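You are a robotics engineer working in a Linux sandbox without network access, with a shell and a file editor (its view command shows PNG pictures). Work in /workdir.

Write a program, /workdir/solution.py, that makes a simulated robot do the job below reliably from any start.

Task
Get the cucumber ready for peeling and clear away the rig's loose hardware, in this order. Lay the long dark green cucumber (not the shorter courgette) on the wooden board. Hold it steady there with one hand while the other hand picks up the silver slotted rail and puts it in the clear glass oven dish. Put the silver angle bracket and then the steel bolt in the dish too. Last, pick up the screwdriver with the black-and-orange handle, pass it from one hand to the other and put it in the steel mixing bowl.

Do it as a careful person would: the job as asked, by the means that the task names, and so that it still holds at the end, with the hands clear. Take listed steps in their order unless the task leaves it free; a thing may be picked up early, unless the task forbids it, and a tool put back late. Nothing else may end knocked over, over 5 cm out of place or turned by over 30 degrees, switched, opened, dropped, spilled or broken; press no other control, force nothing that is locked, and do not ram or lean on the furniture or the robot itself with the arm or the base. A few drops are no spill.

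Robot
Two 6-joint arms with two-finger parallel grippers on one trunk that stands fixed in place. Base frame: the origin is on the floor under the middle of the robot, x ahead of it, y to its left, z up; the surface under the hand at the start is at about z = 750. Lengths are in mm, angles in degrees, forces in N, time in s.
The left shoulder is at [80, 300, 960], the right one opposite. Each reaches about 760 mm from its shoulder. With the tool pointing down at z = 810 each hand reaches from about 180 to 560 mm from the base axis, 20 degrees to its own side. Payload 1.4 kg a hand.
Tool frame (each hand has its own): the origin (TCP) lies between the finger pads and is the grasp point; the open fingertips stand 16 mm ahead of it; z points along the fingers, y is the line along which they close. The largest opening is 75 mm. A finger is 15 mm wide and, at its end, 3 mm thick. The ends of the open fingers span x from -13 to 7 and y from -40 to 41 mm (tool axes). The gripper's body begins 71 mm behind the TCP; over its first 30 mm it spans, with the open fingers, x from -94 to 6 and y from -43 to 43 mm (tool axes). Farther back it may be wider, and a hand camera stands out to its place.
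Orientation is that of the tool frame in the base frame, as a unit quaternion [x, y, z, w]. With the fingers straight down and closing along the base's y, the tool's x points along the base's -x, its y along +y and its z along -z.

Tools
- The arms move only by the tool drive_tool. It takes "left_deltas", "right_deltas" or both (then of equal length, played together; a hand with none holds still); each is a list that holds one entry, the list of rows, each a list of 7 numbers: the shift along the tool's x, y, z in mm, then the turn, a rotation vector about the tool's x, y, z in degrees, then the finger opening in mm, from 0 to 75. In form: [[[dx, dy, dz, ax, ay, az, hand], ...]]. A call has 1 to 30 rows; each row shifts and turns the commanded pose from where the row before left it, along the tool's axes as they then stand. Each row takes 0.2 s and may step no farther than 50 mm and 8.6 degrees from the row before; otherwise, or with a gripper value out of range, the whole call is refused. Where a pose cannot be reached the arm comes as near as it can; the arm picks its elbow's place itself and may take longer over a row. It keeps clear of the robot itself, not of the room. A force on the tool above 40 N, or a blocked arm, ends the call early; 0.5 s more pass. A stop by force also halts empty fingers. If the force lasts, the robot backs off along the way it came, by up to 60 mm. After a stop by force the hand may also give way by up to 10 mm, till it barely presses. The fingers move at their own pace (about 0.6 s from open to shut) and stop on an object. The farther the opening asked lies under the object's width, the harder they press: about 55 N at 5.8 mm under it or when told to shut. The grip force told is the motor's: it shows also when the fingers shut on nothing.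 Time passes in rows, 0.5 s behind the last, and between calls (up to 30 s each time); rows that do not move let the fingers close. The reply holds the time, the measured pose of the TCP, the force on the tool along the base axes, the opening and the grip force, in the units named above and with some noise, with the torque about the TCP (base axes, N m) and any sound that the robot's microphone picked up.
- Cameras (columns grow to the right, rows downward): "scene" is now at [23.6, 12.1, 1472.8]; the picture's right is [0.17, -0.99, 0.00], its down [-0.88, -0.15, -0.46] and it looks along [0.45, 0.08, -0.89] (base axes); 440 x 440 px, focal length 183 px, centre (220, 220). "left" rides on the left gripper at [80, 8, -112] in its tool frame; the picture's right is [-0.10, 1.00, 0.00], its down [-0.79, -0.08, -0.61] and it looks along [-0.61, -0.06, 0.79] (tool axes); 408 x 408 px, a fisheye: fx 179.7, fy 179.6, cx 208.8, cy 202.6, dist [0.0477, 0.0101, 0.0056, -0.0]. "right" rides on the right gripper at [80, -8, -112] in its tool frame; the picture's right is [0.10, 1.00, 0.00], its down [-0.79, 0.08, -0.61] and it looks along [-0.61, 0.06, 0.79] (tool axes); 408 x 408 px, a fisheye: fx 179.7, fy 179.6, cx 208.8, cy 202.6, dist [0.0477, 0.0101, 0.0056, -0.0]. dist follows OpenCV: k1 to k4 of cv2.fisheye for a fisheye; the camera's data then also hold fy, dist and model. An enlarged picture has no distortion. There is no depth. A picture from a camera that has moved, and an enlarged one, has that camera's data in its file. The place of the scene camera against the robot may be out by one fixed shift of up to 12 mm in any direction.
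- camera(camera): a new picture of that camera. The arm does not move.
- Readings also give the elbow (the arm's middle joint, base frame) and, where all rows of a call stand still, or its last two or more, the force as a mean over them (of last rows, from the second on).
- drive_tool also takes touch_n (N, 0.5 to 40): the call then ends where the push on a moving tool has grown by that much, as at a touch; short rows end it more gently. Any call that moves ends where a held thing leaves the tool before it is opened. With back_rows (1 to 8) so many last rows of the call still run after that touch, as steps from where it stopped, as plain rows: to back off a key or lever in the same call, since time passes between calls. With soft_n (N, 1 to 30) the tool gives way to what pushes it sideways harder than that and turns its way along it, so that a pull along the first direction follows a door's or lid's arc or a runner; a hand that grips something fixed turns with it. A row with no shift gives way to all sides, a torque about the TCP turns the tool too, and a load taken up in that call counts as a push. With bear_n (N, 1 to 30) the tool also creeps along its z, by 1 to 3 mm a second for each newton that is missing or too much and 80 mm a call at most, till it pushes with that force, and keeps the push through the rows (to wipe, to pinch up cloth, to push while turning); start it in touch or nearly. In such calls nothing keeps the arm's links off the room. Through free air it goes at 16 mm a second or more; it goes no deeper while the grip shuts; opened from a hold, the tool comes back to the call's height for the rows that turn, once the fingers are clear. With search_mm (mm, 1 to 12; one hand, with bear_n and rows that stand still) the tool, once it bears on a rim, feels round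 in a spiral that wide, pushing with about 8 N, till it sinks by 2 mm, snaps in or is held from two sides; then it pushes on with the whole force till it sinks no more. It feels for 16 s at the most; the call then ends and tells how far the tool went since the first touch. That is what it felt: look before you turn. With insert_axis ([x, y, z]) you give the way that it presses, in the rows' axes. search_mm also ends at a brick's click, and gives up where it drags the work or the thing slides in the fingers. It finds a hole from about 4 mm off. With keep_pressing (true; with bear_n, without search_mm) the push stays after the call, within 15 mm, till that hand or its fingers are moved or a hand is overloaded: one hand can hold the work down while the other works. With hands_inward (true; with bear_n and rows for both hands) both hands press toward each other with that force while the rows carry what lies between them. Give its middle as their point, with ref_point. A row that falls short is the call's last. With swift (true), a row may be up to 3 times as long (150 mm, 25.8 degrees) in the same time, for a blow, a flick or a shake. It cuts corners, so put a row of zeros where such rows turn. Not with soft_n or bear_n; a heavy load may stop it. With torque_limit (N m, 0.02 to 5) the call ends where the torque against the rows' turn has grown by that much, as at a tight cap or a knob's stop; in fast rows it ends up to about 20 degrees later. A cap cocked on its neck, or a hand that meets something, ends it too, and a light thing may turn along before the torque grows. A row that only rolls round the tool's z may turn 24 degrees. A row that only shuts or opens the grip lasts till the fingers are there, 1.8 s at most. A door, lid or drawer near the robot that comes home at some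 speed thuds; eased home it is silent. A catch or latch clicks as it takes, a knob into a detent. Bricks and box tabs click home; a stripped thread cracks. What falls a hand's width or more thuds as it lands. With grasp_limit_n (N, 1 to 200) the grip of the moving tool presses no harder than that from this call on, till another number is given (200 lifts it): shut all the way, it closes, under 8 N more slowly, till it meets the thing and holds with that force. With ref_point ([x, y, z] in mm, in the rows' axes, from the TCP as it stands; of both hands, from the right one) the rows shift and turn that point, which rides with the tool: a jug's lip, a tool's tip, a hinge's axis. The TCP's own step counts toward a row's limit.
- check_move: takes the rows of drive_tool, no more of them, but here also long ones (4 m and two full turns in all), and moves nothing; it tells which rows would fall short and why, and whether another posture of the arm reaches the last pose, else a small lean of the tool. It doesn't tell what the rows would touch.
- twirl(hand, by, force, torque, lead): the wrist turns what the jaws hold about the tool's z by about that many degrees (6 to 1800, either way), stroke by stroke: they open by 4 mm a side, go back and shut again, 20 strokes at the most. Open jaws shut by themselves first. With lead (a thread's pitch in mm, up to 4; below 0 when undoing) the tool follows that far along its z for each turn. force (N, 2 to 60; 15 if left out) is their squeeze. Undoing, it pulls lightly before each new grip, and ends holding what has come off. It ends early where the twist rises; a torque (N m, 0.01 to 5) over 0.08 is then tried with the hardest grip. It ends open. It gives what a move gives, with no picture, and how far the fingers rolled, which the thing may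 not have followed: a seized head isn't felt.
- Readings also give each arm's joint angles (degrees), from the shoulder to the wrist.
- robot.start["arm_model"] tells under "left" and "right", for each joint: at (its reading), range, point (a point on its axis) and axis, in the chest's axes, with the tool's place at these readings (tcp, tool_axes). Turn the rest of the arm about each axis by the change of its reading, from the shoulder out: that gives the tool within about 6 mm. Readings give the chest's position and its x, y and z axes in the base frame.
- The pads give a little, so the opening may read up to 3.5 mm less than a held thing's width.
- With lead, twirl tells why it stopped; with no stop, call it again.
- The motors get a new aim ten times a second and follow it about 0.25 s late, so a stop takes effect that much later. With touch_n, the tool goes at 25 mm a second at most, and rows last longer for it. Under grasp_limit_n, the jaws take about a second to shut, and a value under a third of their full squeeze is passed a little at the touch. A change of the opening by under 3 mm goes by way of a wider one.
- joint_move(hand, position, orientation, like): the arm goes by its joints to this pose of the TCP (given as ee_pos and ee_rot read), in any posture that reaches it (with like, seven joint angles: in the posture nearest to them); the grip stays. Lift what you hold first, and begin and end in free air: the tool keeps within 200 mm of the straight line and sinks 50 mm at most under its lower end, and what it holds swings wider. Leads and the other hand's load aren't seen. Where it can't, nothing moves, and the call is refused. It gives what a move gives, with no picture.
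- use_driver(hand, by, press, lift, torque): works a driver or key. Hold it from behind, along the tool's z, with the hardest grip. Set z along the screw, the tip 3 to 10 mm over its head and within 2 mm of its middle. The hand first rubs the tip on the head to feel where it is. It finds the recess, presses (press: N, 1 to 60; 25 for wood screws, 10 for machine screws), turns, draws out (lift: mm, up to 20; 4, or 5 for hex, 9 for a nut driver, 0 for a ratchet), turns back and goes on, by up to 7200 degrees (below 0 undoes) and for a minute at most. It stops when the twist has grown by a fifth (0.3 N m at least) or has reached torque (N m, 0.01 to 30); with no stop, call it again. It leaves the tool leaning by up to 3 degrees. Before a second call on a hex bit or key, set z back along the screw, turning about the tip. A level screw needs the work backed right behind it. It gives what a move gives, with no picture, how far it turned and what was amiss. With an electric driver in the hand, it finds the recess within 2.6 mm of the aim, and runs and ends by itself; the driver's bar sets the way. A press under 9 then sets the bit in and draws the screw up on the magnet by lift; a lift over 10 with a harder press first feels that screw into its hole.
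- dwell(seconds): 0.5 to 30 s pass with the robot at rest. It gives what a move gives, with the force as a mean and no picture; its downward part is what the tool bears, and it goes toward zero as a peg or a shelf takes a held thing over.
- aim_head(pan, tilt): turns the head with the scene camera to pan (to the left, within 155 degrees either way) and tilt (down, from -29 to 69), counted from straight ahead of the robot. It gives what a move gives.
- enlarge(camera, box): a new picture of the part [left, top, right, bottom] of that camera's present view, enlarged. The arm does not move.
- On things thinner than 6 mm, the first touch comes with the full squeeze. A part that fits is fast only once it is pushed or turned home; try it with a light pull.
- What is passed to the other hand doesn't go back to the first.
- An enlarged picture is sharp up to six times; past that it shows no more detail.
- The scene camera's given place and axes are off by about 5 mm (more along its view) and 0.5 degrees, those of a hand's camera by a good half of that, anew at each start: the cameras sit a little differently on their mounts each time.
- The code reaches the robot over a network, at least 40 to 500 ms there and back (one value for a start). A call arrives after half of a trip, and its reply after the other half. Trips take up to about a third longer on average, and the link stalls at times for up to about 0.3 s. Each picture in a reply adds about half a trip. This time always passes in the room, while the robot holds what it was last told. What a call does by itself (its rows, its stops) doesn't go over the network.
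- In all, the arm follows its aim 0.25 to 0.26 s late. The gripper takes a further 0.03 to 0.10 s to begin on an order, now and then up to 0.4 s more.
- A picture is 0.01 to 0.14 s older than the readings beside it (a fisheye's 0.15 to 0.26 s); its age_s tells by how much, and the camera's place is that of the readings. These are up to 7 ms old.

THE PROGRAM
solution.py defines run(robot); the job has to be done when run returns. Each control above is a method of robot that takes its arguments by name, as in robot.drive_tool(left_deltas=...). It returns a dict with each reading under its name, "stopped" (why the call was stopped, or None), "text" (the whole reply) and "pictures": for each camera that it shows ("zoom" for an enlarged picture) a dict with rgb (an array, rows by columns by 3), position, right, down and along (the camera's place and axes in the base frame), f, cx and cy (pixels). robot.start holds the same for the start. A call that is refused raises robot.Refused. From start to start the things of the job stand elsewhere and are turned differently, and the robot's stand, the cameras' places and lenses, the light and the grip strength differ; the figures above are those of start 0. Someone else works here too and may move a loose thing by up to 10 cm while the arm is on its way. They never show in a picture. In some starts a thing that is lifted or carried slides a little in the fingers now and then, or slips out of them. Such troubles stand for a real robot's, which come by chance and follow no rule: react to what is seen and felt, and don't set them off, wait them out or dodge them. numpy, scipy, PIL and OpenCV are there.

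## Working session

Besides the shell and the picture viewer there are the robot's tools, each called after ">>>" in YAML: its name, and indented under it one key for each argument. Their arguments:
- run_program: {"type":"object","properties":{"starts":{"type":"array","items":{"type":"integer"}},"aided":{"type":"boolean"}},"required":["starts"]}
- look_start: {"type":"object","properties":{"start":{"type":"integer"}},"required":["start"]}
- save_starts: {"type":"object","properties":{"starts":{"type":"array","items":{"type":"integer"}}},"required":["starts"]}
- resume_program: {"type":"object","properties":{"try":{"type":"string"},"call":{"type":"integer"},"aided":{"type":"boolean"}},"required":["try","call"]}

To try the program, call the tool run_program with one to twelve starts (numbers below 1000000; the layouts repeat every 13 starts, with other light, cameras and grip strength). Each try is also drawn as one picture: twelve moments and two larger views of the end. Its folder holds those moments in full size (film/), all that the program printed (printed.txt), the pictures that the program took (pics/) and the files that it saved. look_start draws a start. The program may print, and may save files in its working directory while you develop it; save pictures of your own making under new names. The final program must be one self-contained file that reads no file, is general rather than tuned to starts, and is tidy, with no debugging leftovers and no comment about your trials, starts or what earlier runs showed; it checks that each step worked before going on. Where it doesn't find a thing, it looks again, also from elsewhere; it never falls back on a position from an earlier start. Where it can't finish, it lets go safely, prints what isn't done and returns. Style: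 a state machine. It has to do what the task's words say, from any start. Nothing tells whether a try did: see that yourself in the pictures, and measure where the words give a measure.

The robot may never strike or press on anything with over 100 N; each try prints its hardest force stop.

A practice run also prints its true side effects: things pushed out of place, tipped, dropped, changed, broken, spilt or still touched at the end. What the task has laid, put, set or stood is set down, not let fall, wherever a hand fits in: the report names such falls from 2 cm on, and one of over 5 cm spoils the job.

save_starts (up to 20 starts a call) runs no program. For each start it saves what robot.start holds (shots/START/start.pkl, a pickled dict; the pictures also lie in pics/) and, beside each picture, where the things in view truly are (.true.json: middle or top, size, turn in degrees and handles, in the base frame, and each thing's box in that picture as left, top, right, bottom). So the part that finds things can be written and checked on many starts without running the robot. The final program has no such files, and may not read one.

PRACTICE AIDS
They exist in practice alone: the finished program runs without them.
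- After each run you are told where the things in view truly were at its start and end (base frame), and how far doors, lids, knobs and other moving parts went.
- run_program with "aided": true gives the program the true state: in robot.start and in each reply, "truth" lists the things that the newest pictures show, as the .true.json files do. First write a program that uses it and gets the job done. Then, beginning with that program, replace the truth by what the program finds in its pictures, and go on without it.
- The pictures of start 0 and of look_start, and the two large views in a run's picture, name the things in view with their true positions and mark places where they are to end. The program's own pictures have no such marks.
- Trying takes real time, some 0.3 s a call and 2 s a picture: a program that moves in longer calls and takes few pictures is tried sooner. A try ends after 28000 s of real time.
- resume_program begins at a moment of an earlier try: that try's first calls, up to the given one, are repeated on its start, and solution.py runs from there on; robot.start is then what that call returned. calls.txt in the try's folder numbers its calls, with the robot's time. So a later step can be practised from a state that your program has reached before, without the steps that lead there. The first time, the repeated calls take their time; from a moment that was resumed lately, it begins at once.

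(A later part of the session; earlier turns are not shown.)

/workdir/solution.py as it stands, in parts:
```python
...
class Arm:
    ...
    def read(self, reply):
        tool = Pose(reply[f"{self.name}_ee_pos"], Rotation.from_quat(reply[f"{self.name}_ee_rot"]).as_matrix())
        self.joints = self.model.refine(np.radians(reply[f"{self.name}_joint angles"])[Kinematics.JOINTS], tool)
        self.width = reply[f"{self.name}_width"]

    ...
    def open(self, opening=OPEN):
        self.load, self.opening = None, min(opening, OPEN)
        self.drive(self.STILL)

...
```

View /workdir/view/a1.png

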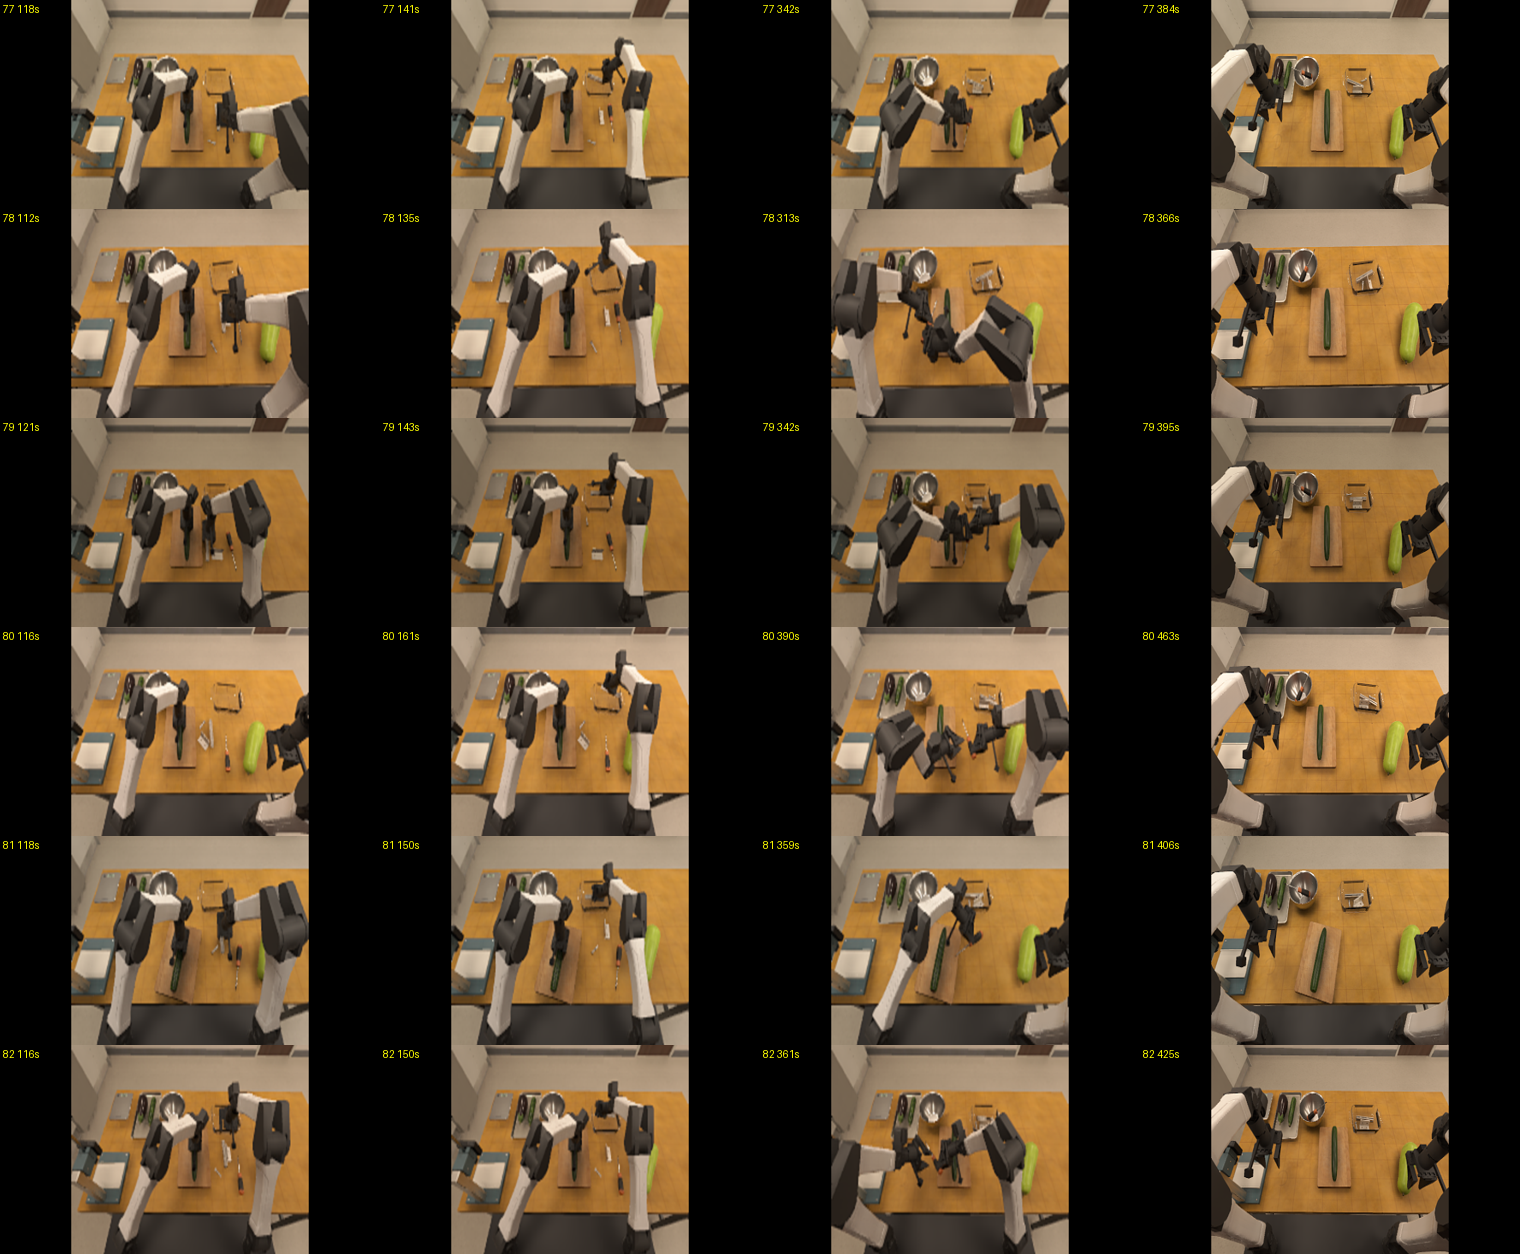

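View /workdir/view/a2.png

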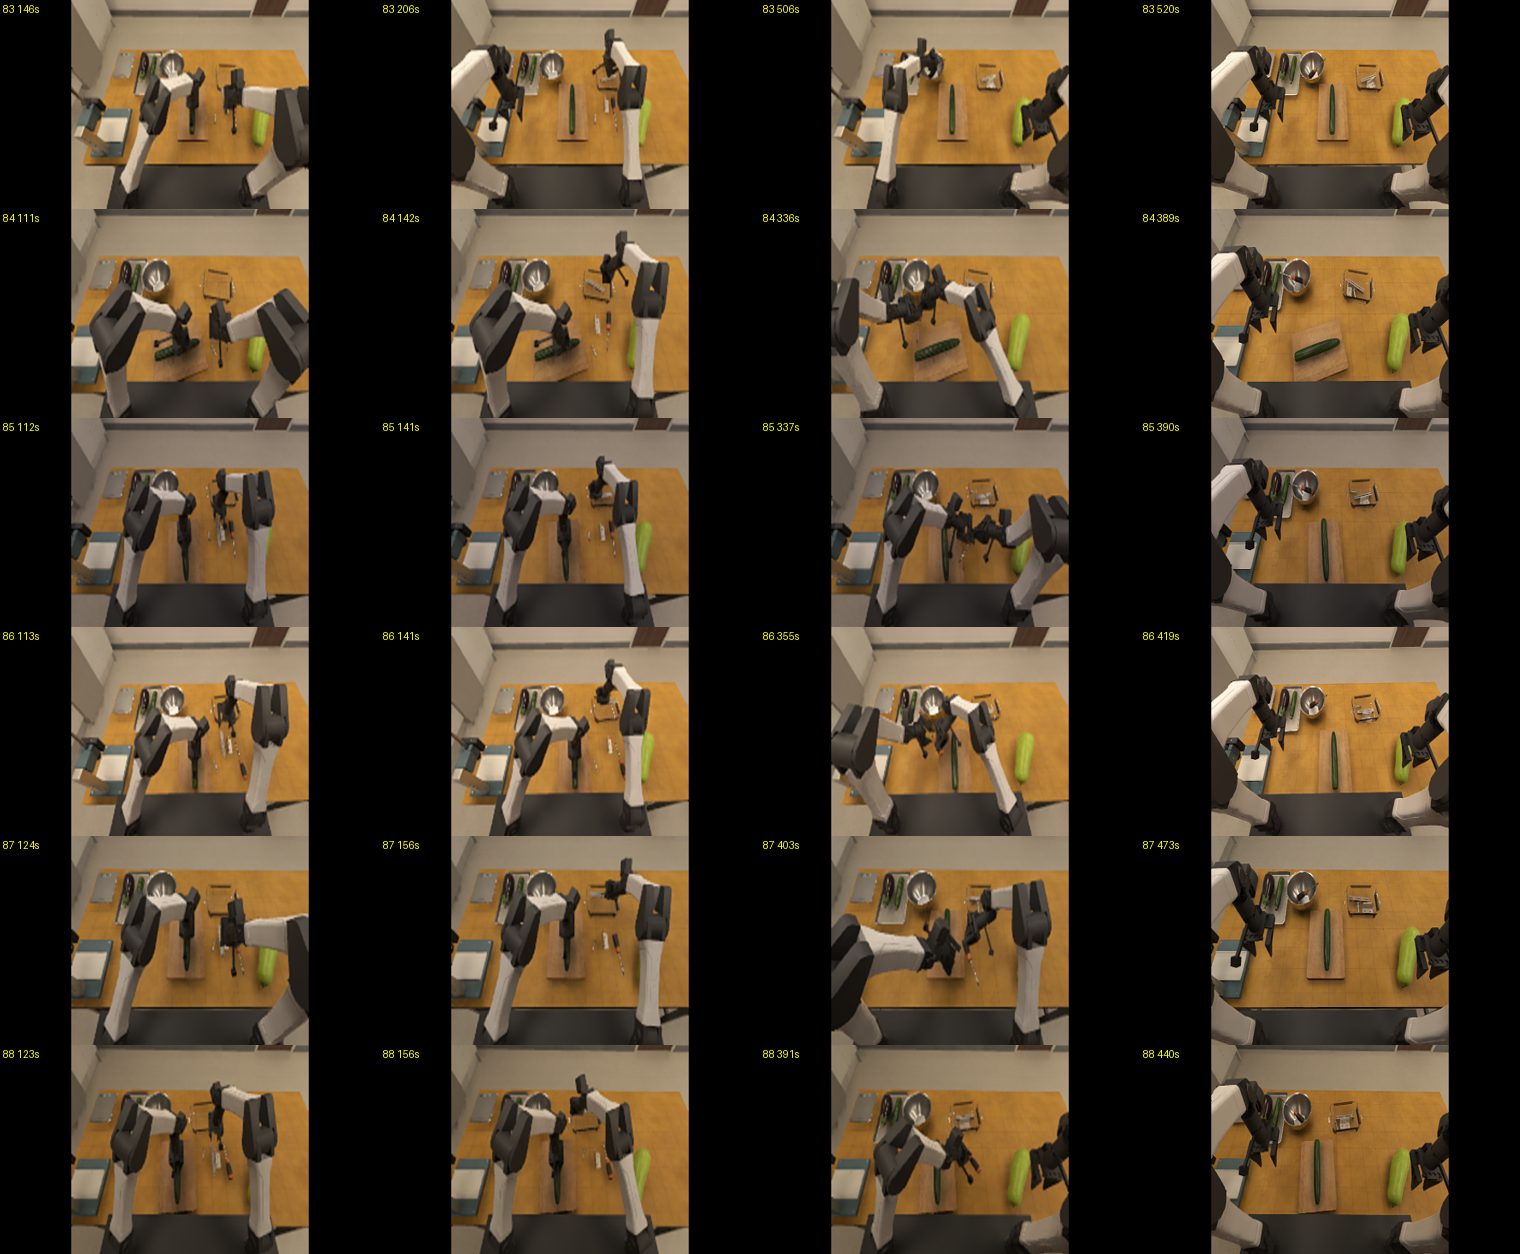

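View /workdir/view/a.png

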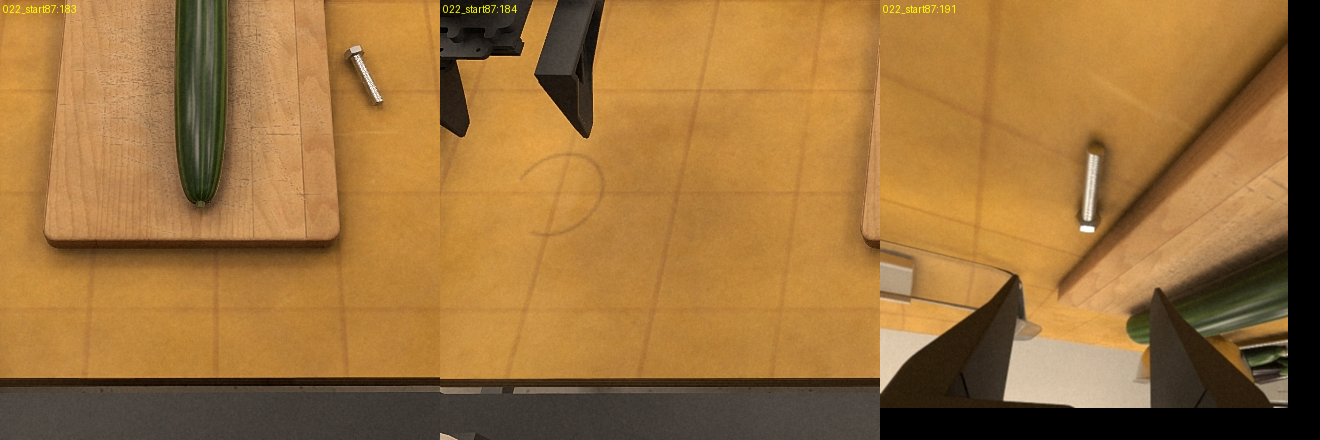

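```bash
cd /workdir && (python -m pyflakes solution.py 2>&1 | head); python - <<'E'
import ast,re,collections
src=open('solution.py').read()
t=ast.parse(src)
names=collections.Counter(re.findall(r'[A-Za-z_][A-Za-z_0-9]*',src))
defs=set()
for n in ast.walk(t):
    if isinstance(n,(ast.FunctionDef,ast.ClassDef)): defs.add(n.name)
    if isinstance(n,ast.Name) and isinstance(n.ctx,ast.Store): defs.add(n.id)
    if isinstance(n,ast.Attribute) and isinstance(n.ctx,ast.Store): defs.add(n.attr)
    if isinstance(n,ast.arg): defs.add(n.arg)
    if isinstance(n,ast.alias): defs.add(n.asname or n.name)
print('used once:',[d for d in defs if names[d]<2])
print([l.strip() for l in src.splitlines() if 'print(' in l or 'sleep' in l or 'dwell' in l])
E
grep -n "#" solution.py | grep -v -- "----" | cut -c1-150 | sed 's/  */ /g' | head -90
```

```text
python3.13: No module named pyflakes
used once: ['__matmul__', '__getitem__']
['print(f"Setback: {trouble}.")', 'print(f"The {shape.name} fell over the dish and shows nowhere else; the glass may hide it.")', 'print(f"The {shape.name} was let go in the dish and shows nowhere else; the glass may hide it.")', 'print(f"Not done: {errand.text}.")', 'print("The job is done.")']
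21:TABLE = 750.0 # height of the table top
22:PITCH = 100.0 # spacing of the lines ruled on the table
376: # Upright faces mirror the table, so only the top of a box surely shows its own colour.
491:SHAFT = Pose([0, 0, 10.5], turn([0, 1, 0], 4.6)) # the screwdriver's axis: its tip rests on the table
502:# The robot's own front: the plate that carries the arms (with a margin), and their feet.
506:# What things are put on or in: the height of its floor, and how far that reaches from the middle.
525:# Cuts through a finger, from its tip back: tool z, least x, greatest x, thickness.
628: continue # a floor hides nothing that lies on it
777:# How each shape is searched for: the colour and area (mm2) of the patches that may hold it, how far
778:# from a patch's middle to look, the steps in degrees and pixels, how well it must match, and how
779:# much of it must be in sight where it was not seen before.
912: self.load = None # the Thing that it holds, in the tool frame
1098:# How a thing may be gripped: places along it, the line's y, the fingertips' height over what it lies
1099:# on, the openings to come down with, its width there, the widths that tell of a good grip, and the
1100:# force in N that it stands (200 is no limit).
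1109:LET_GO = 14 # how much wider than a thing the fingers open to free it
1111:# How a thing may be set down: the turns, pitches and rolls it may have against what it goes on,
1112:# how far (x and y) from the middle of that, what each mm from the middle costs, the gap to keep
1113:# around it, from how high it is lowered, and how far to press on for its weight to leave the arm.
1270:# The tool poses, about the screwdriver's axis, with which its collar or its shaft may be taken over.
1372: SURVEY = enum.auto() # look the table over and calibrate the cameras and arms
1373: FIND = enum.auto() # make sure of where the thing and its place are
1374: HOLD = enum.auto() # steady the cucumber on the board
1376: HAND_OVER = enum.auto() # from the right hand to the left
1378: CHECK = enum.auto() # see that the thing lies where it belongs
1379: REVIEW = enum.auto() # see that the cucumber still lies on the board
1380: RECOVER = enum.auto() # get clear after a step that failed
1381: FINISH = enum.auto() # let go, clear the hands and report
1393:# Poses in which the arms leave the scene camera a clear view, and others from which their own see well.
1401:HOVER = 70.0 # height over a grasp from which the hand has a last look
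1402:SETBACKS = 8 # how often one errand may go wrong
1412: self.steadying = False # whether the left hand is holding the cucumber down
1413: self.looked_at = None # the shape that a hand has just seen from above
1414: self.fell_in_dish = False # whether the thing in hand was lost over the dish
1415: self.relapses = 0 # how often the cucumber was found off the board again
1416: self.stops = [] # where, and how much too early, the thing in hand has met something
1417: self.meetings = [] # the poses in which the right hand has tried to pass the screwdriver
1481: # The hardware is of use only within reach of the hand that is to take it.
1581: # A grasp that the hand is already over is worth a little more.
1590: # The close look is in doubt once it has missed a thing that had stayed where it was.
1619: # What stops the fingertips so close to the goal is the table: they only need to ease off it.
1628: # If the hand stops early at the same height in two places, the thing has swung down and is on the floor.
1701: # What has fallen into its place is taken up and set down properly, if the hand can get at it.
1740: if takeovers: # leave the collar free for the other hand, if the handle can be had
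1798: if host is DISH: # after an early stop, leave room for a thing that has slid in the fingers
1814: self.search([host]) # it seems to have been moved, but the arm hides much of it
1840: # The fingers are shut on nothing: what they have lost may lie right below them.
```

>>> run_program:
  starts: [89,90,91,92,93,94,95,96,97,98,99,100]

```text
start 89: the program ran to its end; ended at 450 s after 294 calls; force stops 0; side effects: none; picture: runs/023_start89/film.png
truly, at the start (base frame, mm): cucumber middle [346.0, 302.0, 774.0], turned 97.0 degrees; board top [420.0, -30.0, 772.0], turned 180.0 degrees; slotted rail middle [431.0, -272.0, 760.0], turned 90.0 degrees; oven dish middle [630.0, -300.0, 780.0], turned 90.0 degrees; angle bracket middle [430.0, -303.0, 770.0], turned 90.0 degrees; bolt middle [381.0, -190.0, 759.0], turned -23.0 degrees; cross screwdriver middle [423.0, -368.0, 765.0], turned -179.0 degrees; steel mixing bowl middle [660.0, 150.0, 800.0], turned 90.0 degrees; bottle gourd middle [332.0, -552.0, 794.0], turned 151.0 degrees; wooden board middle [420.0, -30.0, 761.0], turned 180.0 degrees; sizing gauge middle [300.0, 580.0, 868.0], turned 90.0 degrees; produce tray middle [690.0, 385.0, 759.0], turned -179.0 degrees; courgette middle [700.0, 345.0, 776.0], turned 178.0 degrees; gauge plunger middle [300.0, 580.0, 1057.0], slid to -0.0 (shut 0.0, open 123.0); aubergine middle [690.0, 425.0, 794.0], turned -177.0 degrees
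truly, at the end (base frame, mm): cucumber middle [413.0, -30.0, 796.0], turned -1.0 degrees; board top [420.0, -30.0, 772.0], turned -180.0 degrees; slotted rail middle [658.0, -295.0, 766.0], turned 160.0 degrees; oven dish middle [630.0, -300.0, 780.0], turned 90.0 degrees; angle bracket middle [622.0, -260.0, 776.0], turned 150.0 degrees; cross screwdriver middle [666.0, 104.0, 818.0], turned -110.0 degrees; steel mixing bowl middle [659.0, 150.0, 800.0], turned 91.0 degrees; bottle gourd middle [332.0, -552.0, 794.0], turned 151.0 degrees; gauge plunger middle [300.0, 580.0, 1057.0], slid to -0.0 (shut 0.0, open 123.0); sizing gauge middle [300.0, 580.0, 868.0], turned 90.0 degrees; wooden board middle [420.0, -30.0, 761.0], turned -180.0 degrees; produce tray middle [690.0, 385.0, 759.0], turned -179.0 degrees; courgette middle [700.0, 345.0, 776.0], turned 178.0 degrees; aubergine middle [690.0, 425.0, 794.0], turned -177.0 degrees
truly, parts that move: gauge plunger slides from 0 (shut) to 123 (open) mm: -0 at the start, -0 to -0 on the way, -0 at the end
Setback: the bracket slipped out of the right hand.
The job is done.

start 90: the program ran to its end; ended at 374 s after 269 calls; force stops 0; side effects: none; picture: runs/023_start90/film.png
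truly, at the start (base frame, mm): cucumber middle [401.0, 317.0, 774.0], turned -102.0 degrees; board top [420.0, 20.0, 772.0], turned 180.0 degrees; slotted rail middle [431.0, -222.0, 760.0], turned 90.0 degrees; oven dish middle [630.0, -250.0, 780.0], turned 90.0 degrees; angle bracket middle [430.0, -253.0, 770.0], turned 90.0 degrees; bolt middle [297.0, -162.0, 759.0], turned 70.0 degrees; cross screwdriver middle [400.0, -330.0, 765.0], turned -180.0 degrees; steel mixing bowl middle [660.0, 200.0, 800.0], turned 90.0 degrees; bottle gourd middle [332.0, -502.0, 794.0], turned 151.0 degrees; wooden board middle [420.0, 20.0, 761.0], turned 180.0 degrees; produce tray middle [690.0, 435.0, 759.0], turned -179.0 degrees; courgette middle [700.0, 395.0, 776.0], turned 178.0 degrees; sizing gauge middle [300.0, 630.0, 868.0], turned 90.0 degrees; aubergine middle [690.0, 475.0, 794.0], turned -177.0 degrees
truly, at the end (base frame, mm): cucumber middle [423.0, 18.0, 796.0], turned 180.0 degrees; board top [420.0, 20.0, 772.0], turned 180.0 degrees; slotted rail middle [640.0, -239.0, 766.0], turned 159.0 degrees; oven dish middle [630.0, -250.0, 780.0], turned 90.0 degrees; angle bracket middle [581.0, -250.0, 776.0], turned -1.0 degrees; bolt middle [667.0, -301.0, 765.0], turned -78.0 degrees; cross screwdriver middle [673.0, 246.0, 816.0], turned 103.0 degrees; steel mixing bowl middle [660.0, 200.0, 800.0], turned 90.0 degrees; bottle gourd middle [332.0, -502.0, 794.0], turned 151.0 degrees; gauge plunger middle [300.0, 630.0, 1057.0], slid to -0.0 (shut 0.0, open 123.0); sizing gauge middle [300.0, 630.0, 868.0], turned 90.0 degrees; wooden board middle [420.0, 20.0, 761.0], turned 180.0 degrees
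truly, parts that move: gauge plunger slides from 0 (shut) to 123 (open) mm: -0 at the start, -0 to -0 on the way, -0 at the end; gauge power key slides from 0 (shut) to 2 (open) mm: -0 at the start, -0 to -0 on the way, -0 at the end
The job is done.

start 91: the program ran to its end; ended at 384 s after 267 calls; force stops 0; side effects: none; picture: runs/023_start91/film.png
truly, at the start (base frame, mm): cucumber middle [330.0, 365.0, 774.0], turned 39.0 degrees; board top [470.0, 20.0, 772.0], turned 180.0 degrees; slotted rail middle [481.0, -222.0, 760.0], turned 90.0 degrees; oven dish middle [680.0, -266.0, 780.0], turned 96.0 degrees; angle bracket middle [480.0, -253.0, 770.0], turned 90.0 degrees; bolt middle [341.0, -147.0, 759.0], turned -145.0 degrees; cross screwdriver middle [450.0, -330.0, 765.0], turned -180.0 degrees; steel mixing bowl middle [710.0, 200.0, 800.0], turned 90.0 degrees; bottle gourd middle [382.0, -502.0, 794.0], turned 151.0 degrees; wooden board middle [470.0, 20.0, 761.0], turned 180.0 degrees; sizing gauge middle [350.0, 630.0, 868.0], turned 90.0 degrees; gauge plunger middle [350.0, 630.0, 1057.0], slid to -0.0 (shut 0.0, open 123.0); produce tray middle [740.0, 435.0, 759.0], turned -179.0 degrees; courgette middle [750.0, 395.0, 776.0], turned 178.0 degrees; aubergine middle [740.0, 475.0, 794.0], turned -177.0 degrees
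truly, at the end (base frame, mm): cucumber middle [469.0, 18.0, 796.0], turned 0.0 degrees; board top [470.0, 20.0, 772.0], turned 180.0 degrees; slotted rail middle [720.0, -263.0, 766.0], turned 13.0 degrees; oven dish middle [680.0, -266.0, 780.0], turned 96.0 degrees; angle bracket middle [656.0, -258.0, 776.0], turned 99.0 degrees; cross screwdriver middle [735.0, 172.0, 813.0], turned -47.0 degrees; steel mixing bowl middle [710.0, 200.0, 800.0], turned 90.0 degrees; bottle gourd middle [382.0, -502.0, 794.0], turned 151.0 degrees; gauge plunger middle [350.0, 630.0, 1057.0], slid to -0.0 (shut 0.0, open 123.0); sizing gauge middle [350.0, 630.0, 868.0], turned 90.0 degrees; wooden board middle [470.0, 20.0, 761.0], turned 180.0 degrees
truly, parts that move: gauge plunger slides from 0 (shut) to 123 (open) mm: -0 at the start, -0 to -0 on the way, -0 at the end
The job is done.

start 92: the program ran to its end; ended at 402 s after 289 calls; force stops 0; side effects: none; picture: runs/023_start92/film.png
truly, at the start (base frame, mm): cucumber middle [264.0, 309.0, 774.0], turned 98.0 degrees; board top [420.0, 20.0, 772.0], turned 180.0 degrees; slotted rail middle [353.0, -141.0, 760.0], turned 86.0 degrees; oven dish middle [630.0, -250.0, 780.0], turned 90.0 degrees; angle bracket middle [307.0, -214.0, 770.0], turned -3.0 degrees; bolt middle [497.0, -152.0, 759.0], turned 4.0 degrees; cross screwdriver middle [326.0, -327.0, 765.0], turned -171.0 degrees; steel mixing bowl middle [660.0, 200.0, 800.0], turned 90.0 degrees; bottle gourd middle [332.0, -502.0, 794.0], turned 151.0 degrees; wooden board middle [420.0, 20.0, 761.0], turned 180.0 degrees; produce tray middle [690.0, 435.0, 759.0], turned -179.0 degrees; courgette middle [700.0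, 395.0, 776.0], turned 178.0 degrees; sizing gauge middle [300.0, 630.0, 868.0], turned 90.0 degrees; aubergine middle [690.0, 475.0, 794.0], turned -177.0 degrees
truly, at the end (base frame, mm): cucumber middle [413.0, 22.0, 796.0], turned 0.0 degrees; board top [420.0, 20.0, 772.0], turned 180.0 degrees; slotted rail middle [648.0, -262.0, 766.0], turned -3.0 degrees; oven dish middle [630.0, -250.0, 780.0], turned 90.0 degrees; angle bracket middle [587.0, -251.0, 776.0], turned 1.0 degrees; bolt middle [631.0, -192.0, 765.0], turned 84.0 degrees; cross screwdriver middle [676.0, 247.0, 816.0], turned 100.0 degrees; steel mixing bowl middle [660.0, 200.0, 800.0], turned 89.0 degrees; bottle gourd middle [332.0, -502.0, 794.0], turned 151.0 degrees; gauge plunger middle [300.0, 630.0, 1057.0], slid to -0.0 (shut 0.0, open 123.0); sizing gauge middle [300.0, 630.0, 868.0], turned 90.0 degrees; wooden board middle [420.0, 20.0, 761.0], turned 180.0 degrees
truly, parts that move: gauge plunger slides from 0 (shut) to 123 (open) mm: -0 at the start, -0 to -0 on the way, -0 at the end
The job is done.

start 93: the program ran to its end; ended at 383 s after 263 calls; force stops 0; side effects: none; picture: runs/023_start93/film.png
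truly, at the start (base frame, mm): cucumber middle [274.0, 394.0, 774.0], turned 123.0 degrees; board top [470.0, 70.0, 772.0], turned 180.0 degrees; slotted rail middle [481.0, -172.0, 760.0], turned 90.0 degrees; oven dish middle [679.0, -318.0, 780.0], turned -96.0 degrees; angle bracket middle [430.0, -107.0, 770.0], turned -45.0 degrees; bolt middle [532.0, -105.0, 759.0], turned 134.0 degrees; cross screwdriver middle [381.0, -275.0, 765.0], turned -5.0 degrees; steel mixing bowl middle [710.0, 250.0, 800.0], turned 90.0 degrees; bottle gourd middle [382.0, -452.0, 794.0], turned 151.0 degrees; wooden board middle [470.0, 70.0, 761.0], turned 180.0 degrees; sizing gauge middle [350.0, 680.0, 868.0], turned 90.0 degrees; courgette middle [750.0, 445.0, 776.0], turned 178.0 degrees; produce tray middle [740.0, 485.0, 759.0], turned -179.0 degrees; gauge plunger middle [350.0, 680.0, 1057.0], slid to -0.0 (shut 0.0, open 123.0); aubergine middle [740.0, 525.0, 794.0], turned -177.0 degrees
truly, at the end (base frame, mm): cucumber middle [472.0, 70.0, 796.0], turned 180.0 degrees; board top [470.0, 70.0, 772.0], turned 180.0 degrees; slotted rail middle [687.0, -316.0, 766.0], turned 154.0 degrees; oven dish middle [679.0, -318.0, 780.0], turned -96.0 degrees; angle bracket middle [649.0, -285.0, 776.0], turned -20.0 degrees; cross screwdriver middle [718.0, 286.0, 813.0], turned 81.0 degrees; steel mixing bowl middle [710.0, 250.0, 800.0], turned 90.0 degrees; bottle gourd middle [382.0, -452.0, 794.0], turned 151.0 degrees; gauge power key middle [388.0, 658.0, 938.0], slid to -0.0 (shut 0.0, open 2.0); wooden board middle [470.0, 70.0, 761.0], turned 180.0 degrees; gauge plunger middle [350.0, 680.0, 1057.0], slid to -0.0 (shut 0.0, open 123.0); sizing gauge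 middle [350.0, 680.0, 868.0], turned 90.0 degrees; gauge clear key middle [388.0, 702.0, 938.0], slid to -0.0 (shut 0.0, open 2.0)
truly, parts that move: gauge plunger slides from 0 (shut) to 123 (open) mm: -0 at the start, -0 to -0 on the way, -0 at the end; gauge power key slides from 0 (shut) to 2 (open) mm: -0 at the start, -0 to -0 on the way, -0 at the end; gauge clear key slides from 0 (shut) to 2 (open) mm: -0 at the start, -0 to -0 on the way, -0 at the end
The job is done.

start 94: the program ran to its end; ended at 379 s after 265 calls; force stops 0; side effects: none; picture: runs/023_start94/film.png
truly, at the start (base frame, mm): cucumber middle [361.0, 343.0, 774.0], turned -34.0 degrees; board top [379.0, 68.0, 772.0], turned -13.0 degrees; slotted rail middle [481.0, -222.0, 760.0], turned 90.0 degrees; oven dish middle [706.0, -195.0, 780.0], turned 92.0 degrees; angle bracket middle [523.0, -269.0, 770.0], turned 85.0 degrees; bolt middle [422.0, -170.0, 759.0], turned -51.0 degrees; cross screwdriver middle [340.0, -312.0, 765.0], turned 163.0 degrees; steel mixing bowl middle [710.0, 200.0, 800.0], turned 90.0 degrees; bottle gourd middle [382.0, -502.0, 794.0], turned 151.0 degrees; wooden board middle [379.0, 68.0, 761.0], turned -13.0 degrees; sizing gauge middle [350.0, 630.0, 868.0], turned 90.0 degrees; gauge plunger middle [350.0, 630.0, 1057.0], slid to -0.0 (shut 0.0, open 123.0); produce tray middle [740.0, 435.0, 759.0], turned -179.0 degrees; courgette middle [750.0, 395.0, 776.0], turned 178.0 degrees; aubergine middle [740.0, 475.0, 794.0], turned -177.0 degrees
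truly, at the end (base frame, mm): cucumber middle [372.0, 69.0, 796.0], turned -13.0 degrees; board top [379.0, 68.0, 772.0], turned -13.0 degrees; slotted rail middle [739.0, -206.0, 766.0], turned 177.0 degrees; oven dish middle [706.0, -195.0, 780.0], turned 92.0 degrees; angle bracket middle [677.0, -223.0, 776.0], turned 92.0 degrees; cross screwdriver middle [720.0, 245.0, 815.0], turned 104.0 degrees; steel mixing bowl middle [710.0, 200.0, 800.0], turned 89.0 degrees; bottle gourd middle [382.0, -502.0, 794.0], turned 151.0 degrees; gauge plunger middle [350.0, 630.0, 1057.0], slid to -0.0 (shut 0.0, open 123.0); wooden board middle [379.0, 68.0, 761.0], turned -13.0 degrees; sizing gauge middle [350.0, 630.0, 868.0], turned 90.0 degrees
truly, parts that move: gauge plunger slides from 0 (shut) to 123 (open) mm: -0 at the start, -0 to -0 on the way, -0 at the end
The job is done.

start 95: the program ran to its end; ended at 243 s after 185 calls; force stops 0; side effects: none; picture: runs/023_start95/film.png
truly, at the start (base frame, mm): cucumber middle [264.0, 308.0, 774.0], turned 96.0 degrees; board top [470.0, -30.0, 772.0], turned 180.0 degrees; slotted rail middle [481.0, -272.0, 760.0], turned 90.0 degrees; oven dish middle [680.0, -300.0, 780.0], turned 90.0 degrees; angle bracket middle [480.0, -303.0, 770.0], turned 90.0 degrees; bolt middle [375.0, -209.0, 759.0], turned -132.0 degrees; cross screwdriver middle [371.0, -365.0, 765.0], turned -5.0 degrees; steel mixing bowl middle [710.0, 150.0, 800.0], turned 90.0 degrees; bottle gourd middle [382.0, -552.0, 794.0], turned 151.0 degrees; sizing gauge middle [350.0, 580.0, 868.0], turned 90.0 degrees; wooden board middle [470.0, -30.0, 761.0], turned 180.0 degrees; gauge plunger middle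 [350.0, 580.0, 1057.0], slid to -0.0 (shut 0.0, open 123.0); produce tray middle [740.0, 385.0, 759.0], turned -179.0 degrees; courgette middle [750.0, 345.0, 776.0], turned 178.0 degrees; aubergine middle [740.0, 425.0, 794.0], turned -177.0 degrees
truly, at the end (base frame, mm): cucumber middle [473.0, -30.0, 796.0], turned 179.0 degrees; board top [470.0, -30.0, 772.0], turned 180.0 degrees; slotted rail middle [481.0, -272.0, 760.0], turned 90.0 degrees; oven dish middle [680.0, -300.0, 780.0], turned 90.0 degrees; angle bracket middle [480.0, -303.0, 770.0], turned 90.0 degrees; bolt middle [375.0, -209.0, 759.0], turned -132.0 degrees; cross screwdriver middle [371.0, -365.0, 765.0], turned -5.0 degrees; steel mixing bowl middle [710.0, 150.0, 800.0], turned 90.0 degrees; bottle gourd middle [382.0, -552.0, 794.0], turned 151.0 degrees; gauge plunger middle [350.0, 580.0, 1057.0], slid to -0.0 (shut 0.0, open 123.0); sizing gauge middle [350.0, 580.0, 868.0], turned 90.0 degrees; wooden board middle [470.0, -30.0, 761.0], turned 180.0 degrees
truly, parts that move: gauge plunger slides from 0 (shut) to 123 (open) mm: -0 at the start, -0 to -0 on the way, -0 at the end
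Setback: the fingers do not get around the rail.
Setback: cannot see the rail.
Setback: cannot see the rail.
Not done: put the rail in the dish while holding the cucumber.
Not done: put the bracket in the dish.
Not done: put the bolt in the dish.
Not done: pass the screwdriver from hand to hand and put it in the bowl.

start 96: the program ran to its end; ended at 547 s after 313 calls; force stops 0; side effects: none; picture: runs/023_start96/film.png
truly, at the start (base frame, mm): cucumber middle [338.0, 263.0, 774.0], turned 41.0 degrees; board top [470.0, -30.0, 772.0], turned 180.0 degrees; slotted rail middle [481.0, -272.0, 760.0], turned 90.0 degrees; oven dish middle [664.0, -361.0, 780.0], turned 88.0 degrees; angle bracket middle [500.0, -321.0, 770.0], turned 82.0 degrees; bolt middle [422.0, -216.0, 759.0], turned -15.0 degrees; cross screwdriver middle [450.0, -380.0, 765.0], turned -180.0 degrees; steel mixing bowl middle [710.0, 150.0, 800.0], turned 90.0 degrees; bottle gourd middle [382.0, -552.0, 794.0], turned 151.0 degrees; sizing gauge middle [350.0, 580.0, 868.0], turned 90.0 degrees; wooden board middle [470.0, -30.0, 761.0], turned 180.0 degrees; gauge plunger middle [350.0, 580.0, 1057.0], slid to -0.0 (shut 0.0, open 123.0); produce tray middle [740.0, 385.0, 759.0], turned -179.0 degrees; courgette middle [750.0, 345.0, 776.0], turned 178.0 degrees; aubergine middle [740.0, 425.0, 794.0], turned -177.0 degrees
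truly, at the end (base frame, mm): cucumber middle [464.0, -27.0, 796.0], turned 0.0 degrees; board top [470.0, -30.0, 772.0], turned 180.0 degrees; slotted rail middle [672.0, -372.0, 766.0], turned -179.0 degrees; oven dish middle [664.0, -361.0, 780.0], turned 88.0 degrees; angle bracket middle [625.0, -310.0, 776.0], turned -3.0 degrees; cross screwdriver middle [714.0, 113.0, 813.0], turned -70.0 degrees; steel mixing bowl middle [710.0, 150.0, 800.0], turned 90.0 degrees; bottle gourd middle [382.0, -552.0, 794.0], turned 151.0 degrees; gauge plunger middle [350.0, 580.0, 1057.0], slid to -0.0 (shut 0.0, open 123.0); sizing gauge middle [350.0, 580.0, 868.0], turned 90.0 degrees; wooden board middle [470.0, -30.0, 761.0], turned 180.0 degrees
truly, parts that move: gauge plunger slides from 0 (shut) to 123 (open) mm: -0 at the start, -0 to -0 on the way, -0 at the end
Setback: the screwdriver slipped out of the right hand.
The job is done.

start 97: the program ran to its end; ended at 471 s after 264 calls; force stops 0; side effects: none; picture: runs/023_start97/film.png
truly, at the start (base frame, mm): cucumber middle [302.0, 461.0, 774.0], turned -2.0 degrees; board top [307.0, 70.0, 772.0], turned 104.0 degrees; slotted rail middle [431.0, -172.0, 760.0], turned 90.0 degrees; oven dish middle [637.0, -224.0, 780.0], turned 81.0 degrees; angle bracket middle [430.0, -203.0, 770.0], turned 90.0 degrees; bolt middle [306.0, -169.0, 759.0], turned -154.0 degrees; cross screwdriver middle [406.0, -280.0, 765.0], turned 168.0 degrees; steel mixing bowl middle [660.0, 250.0, 800.0], turned 90.0 degrees; bottle gourd middle [332.0, -452.0, 794.0], turned 151.0 degrees; wooden board middle [307.0, 70.0, 761.0], turned 104.0 degrees; courgette middle [700.0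, 445.0, 776.0], turned 178.0 degrees; produce tray middle [690.0, 485.0, 759.0], turned -179.0 degrees; aubergine middle [690.0, 525.0, 794.0], turned -177.0 degrees; sizing gauge middle [300.0, 680.0, 868.0], turned 90.0 degrees; gauge plunger middle [300.0, 680.0, 1057.0], slid to -0.0 (shut 0.0, open 123.0)
truly, at the end (base frame, mm): cucumber middle [306.0, 71.0, 796.0], turned -76.0 degrees; board top [307.0, 70.0, 772.0], turned 104.0 degrees; slotted rail middle [661.0, -216.0, 766.0], turned 150.0 degrees; oven dish middle [637.0, -224.0, 780.0], turned 81.0 degrees; angle bracket middle [633.0, -177.0, 776.0], turned 141.0 degrees; cross screwdriver middle [664.0, 292.0, 814.0], turned 108.0 degrees; steel mixing bowl middle [660.0, 250.0, 800.0], turned 90.0 degrees; bottle gourd middle [332.0, -452.0, 794.0], turned 151.0 degrees; wooden board middle [307.0, 70.0, 761.0], turned 104.0 degrees; sizing gauge middle [300.0, 680.0, 868.0], turned 90.0 degrees
truly, parts that move: gauge plunger slides from 0 (shut) to 123 (open) mm: -0 at the start, -0 to -0 on the way, -0 at the end
The job is done.

start 98: the program ran to its end; ended at 469 s after 298 calls; force stops 0; side effects: none; picture: runs/023_start98/film.png
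truly, at the start (base frame, mm): cucumber middle [298.0, 344.0, 774.0], turned 125.0 degrees; board top [324.0, 35.0, 772.0], turned -174.0 degrees; slotted rail middle [431.0, -222.0, 760.0], turned 90.0 degrees; oven dish middle [653.0, -283.0, 780.0], turned -87.0 degrees; angle bracket middle [430.0, -253.0, 770.0], turned 90.0 degrees; bolt middle [415.0, -150.0, 759.0], turned 6.0 degrees; cross screwdriver middle [400.0, -330.0, 765.0], turned -180.0 degrees; steel mixing bowl middle [660.0, 200.0, 800.0], turned 90.0 degrees; bottle gourd middle [332.0, -502.0, 794.0], turned 151.0 degrees; wooden board middle [324.0, 35.0, 761.0], turned -174.0 degrees; produce tray middle [690.0, 435.0, 759.0], turned -179.0 degrees; courgette middle [700.0, 395.0, 776.0], turned 178.0 degrees; sizing gauge middle [300.0, 630.0, 868.0], turned 90.0 degrees; aubergine middle [690.0, 475.0, 794.0], turned -177.0 degrees; gauge plunger middle [300.0, 630.0, 1057.0], slid to -0.0 (shut 0.0, open 123.0)
truly, at the end (base frame, mm): cucumber middle [335.0, 37.0, 796.0], turned -175.0 degrees; board top [324.0, 35.0, 772.0], turned -174.0 degrees; slotted rail middle [682.0, -268.0, 766.0], turned -15.0 degrees; oven dish middle [653.0, -283.0, 780.0], turned -87.0 degrees; angle bracket middle [641.0, -245.0, 776.0], turned 153.0 degrees; cross screwdriver middle [663.0, 242.0, 814.0], turned 109.0 degrees; steel mixing bowl middle [661.0, 200.0, 800.0], turned 91.0 degrees; bottle gourd middle [332.0, -502.0, 794.0], turned 151.0 degrees; gauge plunger middle [300.0, 630.0, 1057.0], slid to -0.0 (shut 0.0, open 123.0); wooden board middle [324.0, 35.0, 761.0], turned -174.0 degrees; sizing gauge middle [300.0, 630.0, 868.0], turned 90.0 degrees
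truly, parts that move: gauge plunger slides from 0 (shut) to 123 (open) mm: -0 at the start, -0 to -0 on the way, -0 at the end
Setback: the bolt slipped out of the right hand.
The job is done.

start 99: the program ran to its end; ended at 425 s after 292 calls; force stops 0; side effects: none; picture: runs/023_start99/film.png
truly, at the start (base frame, mm): cucumber middle [263.0, 300.0, 774.0], turned -62.0 degrees; board top [344.0, -35.0, 772.0], turned -179.0 degrees; slotted rail middle [431.0, -272.0, 760.0], turned 90.0 degrees; oven dish middle [642.0, -325.0, 780.0], turned -84.0 degrees; angle bracket middle [416.0, -328.0, 770.0], turned 87.0 degrees; bolt middle [309.0, -200.0, 759.0], turned -154.0 degrees; cross screwdriver middle [339.0, -393.0, 765.0], turned 7.0 degrees; steel mixing bowl middle [660.0, 150.0, 800.0], turned 90.0 degrees; bottle gourd middle [332.0, -552.0, 794.0], turned 151.0 degrees; wooden board middle [344.0, -35.0, 761.0], turned -179.0 degrees; sizing gauge middle [300.0, 580.0, 868.0], turned 90.0 degrees; produce tray middle [690.0, 385.0, 759.0], turned -179.0 degrees; courgette middle [700.0, 345.0, 776.0], turned 178.0 degrees; aubergine middle [690.0, 425.0, 794.0], turned -177.0 degrees
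truly, at the end (base frame, mm): cucumber middle [338.0, -36.0, 796.0], turned 0.0 degrees; board top [344.0, -35.0, 772.0], turned -179.0 degrees; slotted rail middle [640.0, -334.0, 766.0], turned -176.0 degrees; oven dish middle [642.0, -325.0, 780.0], turned -84.0 degrees; angle bracket middle [593.0, -337.0, 776.0], turned 7.0 degrees; bolt middle [692.0, -322.0, 765.0], turned 78.0 degrees; cross screwdriver middle [679.0, 102.0, 815.0], turned -100.0 degrees; steel mixing bowl middle [660.0, 150.0, 800.0], turned 90.0 degrees; bottle gourd middle [332.0, -552.0, 794.0], turned 151.0 degrees; gauge plunger middle [300.0, 580.0, 1057.0], slid to -0.0 (shut 0.0, open 123.0); sizing gauge middle [300.0, 580.0, 868.0], turned 90.0 degrees; wooden board middle [344.0, -35.0, 761.0], turned -179.0 degrees; produce tray middle [690.0, 385.0, 759.0], turned -179.0 degrees; courgette middle [700.0, 345.0, 776.0], turned 178.0 degrees
truly, parts that move: gauge plunger slides from 0 (shut) to 123 (open) mm: -0 at the start, -0 to -0 on the way, -0 at the end
Setback: the screwdriver slipped out of the right hand.
The job is done.

start 100: the program ran to its end; ended at 396 s after 267 calls; force stops 0; side effects: none; picture: runs/023_start100/film.png
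truly, at the start (base frame, mm): cucumber middle [370.0, 312.0, 774.0], turned 130.0 degrees; board top [470.0, 20.0, 772.0], turned 180.0 degrees; slotted rail middle [481.0, -222.0, 760.0], turned 90.0 degrees; oven dish middle [680.0, -250.0, 780.0], turned 90.0 degrees; angle bracket middle [480.0, -253.0, 770.0], turned 90.0 degrees; bolt middle [455.0, -171.0, 759.0], turned 154.0 degrees; cross screwdriver middle [416.0, -335.0, 765.0], turned -171.0 degrees; steel mixing bowl middle [710.0, 200.0, 800.0], turned 90.0 degrees; bottle gourd middle [382.0, -502.0, 794.0], turned 151.0 degrees; wooden board middle [470.0, 20.0, 761.0], turned 180.0 degrees; sizing gauge middle [350.0, 630.0, 868.0], turned 90.0 degrees; produce tray middle [740.0, 435.0, 759.0], turned -179.0 degrees; courgette middle [750.0, 395.0, 776.0], turned 178.0 degrees; aubergine middle [740.0, 475.0, 794.0], turned -177.0 degrees
truly, at the end (base frame, mm): cucumber middle [473.0, 17.0, 796.0], turned -180.0 degrees; board top [470.0, 20.0, 772.0], turned 180.0 degrees; slotted rail middle [711.0, -240.0, 766.0], turned 174.0 degrees; oven dish middle [680.0, -250.0, 780.0], turned 90.0 degrees; angle bracket middle [643.0, -297.0, 776.0], turned -3.0 degrees; cross screwdriver middle [719.0, 162.0, 812.0], turned -93.0 degrees; steel mixing bowl middle [710.0, 200.0, 800.0], turned 90.0 degrees; bottle gourd middle [382.0, -502.0, 794.0], turned 151.0 degrees; gauge plunger middle [350.0, 630.0, 1057.0], slid to -0.0 (shut 0.0, open 123.0); sizing gauge middle [350.0, 630.0, 868.0], turned 90.0 degrees; wooden board middle [470.0, 20.0, 761.0], turned 180.0 degrees
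truly, parts that move: gauge plunger slides from 0 (shut) to 123 (open) mm: -0 at the start, -0 to -0 on the way, -0 at the end
The job is done.
```

```bash
cd /workdir; awk 'NR>55{printf "%s:%s:%s ", $1,$2,substr($4,1,3)}' runs/023_start95/calls.txt; echo; sed -n '/^Search = /,/^class Head/p' solution.py | head -150
```

```text
56:79.1:dri 57:80.5:dri 58:80.7:cam 59:81.2:enl 60:83.3:dri 61:84.8:dri 62:86.4:dri 63:87.8:dri 64:89.3:dri 65:90.7:dri 66:92.0:dri 67:93.6:dri 68:94.7:dri 69:96.1:dri 70:96.4:cam 71:96.9:enl 72:100.5:dri 73:101.9:dri 74:105.3:dri 75:105.5:cam 76:109.3:dri 77:110.6:dri 78:110.9:cam 79:111.4:enl 80:114.9:dri 81:116.3:dri 82:116.5:cam 83:117.0:enl 84:120.2:dri 85:121.6:dri 86:121.8:cam 87:122.3:enl 88:125.7:dri 89:127.1:dri 90:127.3:cam 91:127.8:enl 92:131.0:dri 93:132.4:dri 94:132.6:cam 95:133.2:enl 96:136.8:dri 97:138.1:dri 98:138.4:cam 99:138.9:enl 100:144.5:dri 101:144.7:cam 102:145.1:enl 103:145.4:enl 104:145.8:enl 105:146.2:enl 106:146.5:enl 107:146.9:enl 108:153.2:dri 109:156.4:dri 110:156.7:cam 111:157.4:cam 112:157.8:enl 113:158.2:enl 114:158.6:enl 115:159.0:enl 116:159.3:enl 117:159.7:enl 118:163.0:dri 119:166.1:dri 120:166.4:cam 121:167.1:cam 122:167.4:enl 123:167.8:enl 124:168.2:enl 125:168.6:enl 126:169.0:enl 127:169.3:enl 128:172.7:dri 129:174.4:dri 130:177.8:dri 131:178.1:cam 132:178.8:cam 133:179.1:enl 134:179.5:enl 135:179.9:enl 136:180.2:enl 137:180.6:enl 138:180.9:enl 139:184.4:dri 140:185.8:dri 141:188.8:dri 142:189.1:cam 143:189.4:enl 144:189.8:enl 145:190.2:enl 146:190.5:enl 147:190.9:enl 148:191.2:enl 149:196.0:dri 150:199.2:dri 151:199.5:cam 152:200.3:cam 153:200.7:enl 154:201.0:enl 155:201.4:enl 156:201.8:enl 157:202.1:enl 158:202.5:enl 159:206.3:dri 160:209.7:dri 161:209.9:cam 162:210.6:cam 163:211.0:enl 164:211.4:enl 165:211.7:enl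 166:212.1:enl 167:212.4:enl 168:212.8:enl 169:216.7:dri 170:218.5:dri 171:221.9:dri 172:222.1:cam 173:222.8:cam 174:223.1:enl 175:223.5:enl 176:223.9:enl 177:224.3:enl 178:224.6:enl 179:225.0:enl 180:228.4:dri 181:229.8:dri 182:231.4:dri 183:234.0:dri 184:239.6:dri 185:242.6:dri 
Search = collections.namedtuple("Search", "colour least most radius turn shrink match sight")
SEARCH = {
    BOARD: Search("wood", 15000, 150000, 90, 6, 6, 0.7, 0.6),
    BOWL: Search(None, 0, 0, 0, 1, 5, 0.8, 0.6),
    DISH: Search(None, 0, 0, 0, 3, 3, 0.6, 0.6),
    GAUGE: Search("teal", 2500, 150000, 120, 15, 6, 0.7, 0.35),
    GOURD: Search("plant", 4000, 60000, 90, 10, 6, 0.7, 0.35),
    CUCUMBER: Search("green", 2500, 30000, 90, 6, 4, 0.7, 0.6),
    SCREWDRIVER: Search("orange", 90, 2500, 110, 8, 2, 0.5, 0.8),
    RAIL: Search("metal", 700, 16000, 70, 6, 2, 0.72, 0.75),
    BRACKET: Search("metal", 500, 16000, 50, 10, 2, 0.68, 0.6),
    BOLT: Search("metal", 110, 1800, 30, 10, 1, 0.55, 0.8),
}


def full_length(charts, pose):
    """Whether the green of a cucumber at this pose spans clearly more than the courgette's length."""
    shown = [x for x in range(-150, 151, 4)
             if any(chart.shows("green", pose.to_world([x, 0, 22])) for chart in charts)]
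    return bool(shown) and shown[-1] - shown[0] > COURGETTE_LENGTH + 28


def locate(matchers, ground, centre, radius, known=None, sight=0.3):
    """The pose of a shape, if enough of it shows within the radius of the centre, else None.

    ground gives the height of what a thing would rest on at a place; known is its last pose,
    at which so much of it in sight is enough."""
    shape = matchers[0].shape
    search = SEARCH[shape]
    turns = np.arange(0, shape.period or 1, search.turn)
    leads = []
    for matcher in matchers:
        chart = matcher.chart
        seeds, span = [centre[:2]], np.minimum(radius, np.array(chart.seen.shape) * chart.step / 2)
        if search.colour:
            span = search.radius
            seeds = [chart.place(cv2.minAreaRect(blob)[0], TABLE + shape.rise)
                     for blob in chart.blobs(search.colour, matcher.free, search.least, search.most)]
            seeds = [seed for seed in seeds if np.linalg.norm(seed - centre[:2]) < radius + span][:8]
        for seed in seeds:
            found = matcher.sweep(np.r_[seed, ground(seed)], span, turns, search.shrink)
            found.sort(key=lambda lead: -lead[0])
            reverse = [lead for lead in found if lead[1].R[:, 0] @ found[0][1].R[:, 0] < 0]
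            leads += [found[0][1]] + [lead[1] for lead in reverse[:shape.period == 360]]
    leads.sort(key=lambda lead: -judge(matchers, lead)[1])
    fits = [polish(matchers, lead) for lead in leads[:5]]
    if known:
        score, pose = polish(matchers, known)
        fits.append((1.03 * score, pose))

    def nearby(pose):
        return known is not None and np.linalg.norm(pose.p - known.p) < 130

    def in_place(pose):
        return nearby(pose) and np.linalg.norm(pose.p - known.p) < 40 and abs(pose.R[:, 0] @ known.R[:, 0]) > 0.9

    def merit(fit):
        """The score against the room that the shape takes up in the maps there, whichever way it faces."""
        score, pose = fit
        room = sum(np.count_nonzero(matcher.stencil(pose @ upright(0, 0, 0, yaw))[0])
                   for matcher in matchers for yaw in (0, 180))
        return nearby(pose), (1.35 if in_place(pose) else 1) * score / room

    for _, pose in sorted(fits, key=merit, reverse=True):
        in_sight, match = judge(matchers, pose)
        enough = sight if in_place(pose) else min(2 * sight, search.sight) if nearby(pose) else search.sight
        if match < search.match or in_sight < enough or np.linalg.norm(pose.p[:2] - centre[:2]) > radius:
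            continue
        if in_place(pose) or shape not in GRIPS:
            return pose
        charts = [matcher.chart for matcher in matchers]
        if any(chart.over_table(pose.p) for chart in charts):
            if shape is not CUCUMBER or nearby(pose) or full_length(charts, pose):
                return pose
    return None


# ---------------------------------------------------------------- the robot's head and arms

class Trouble(Exception):
    """A step did not go as meant."""


class Head:
```

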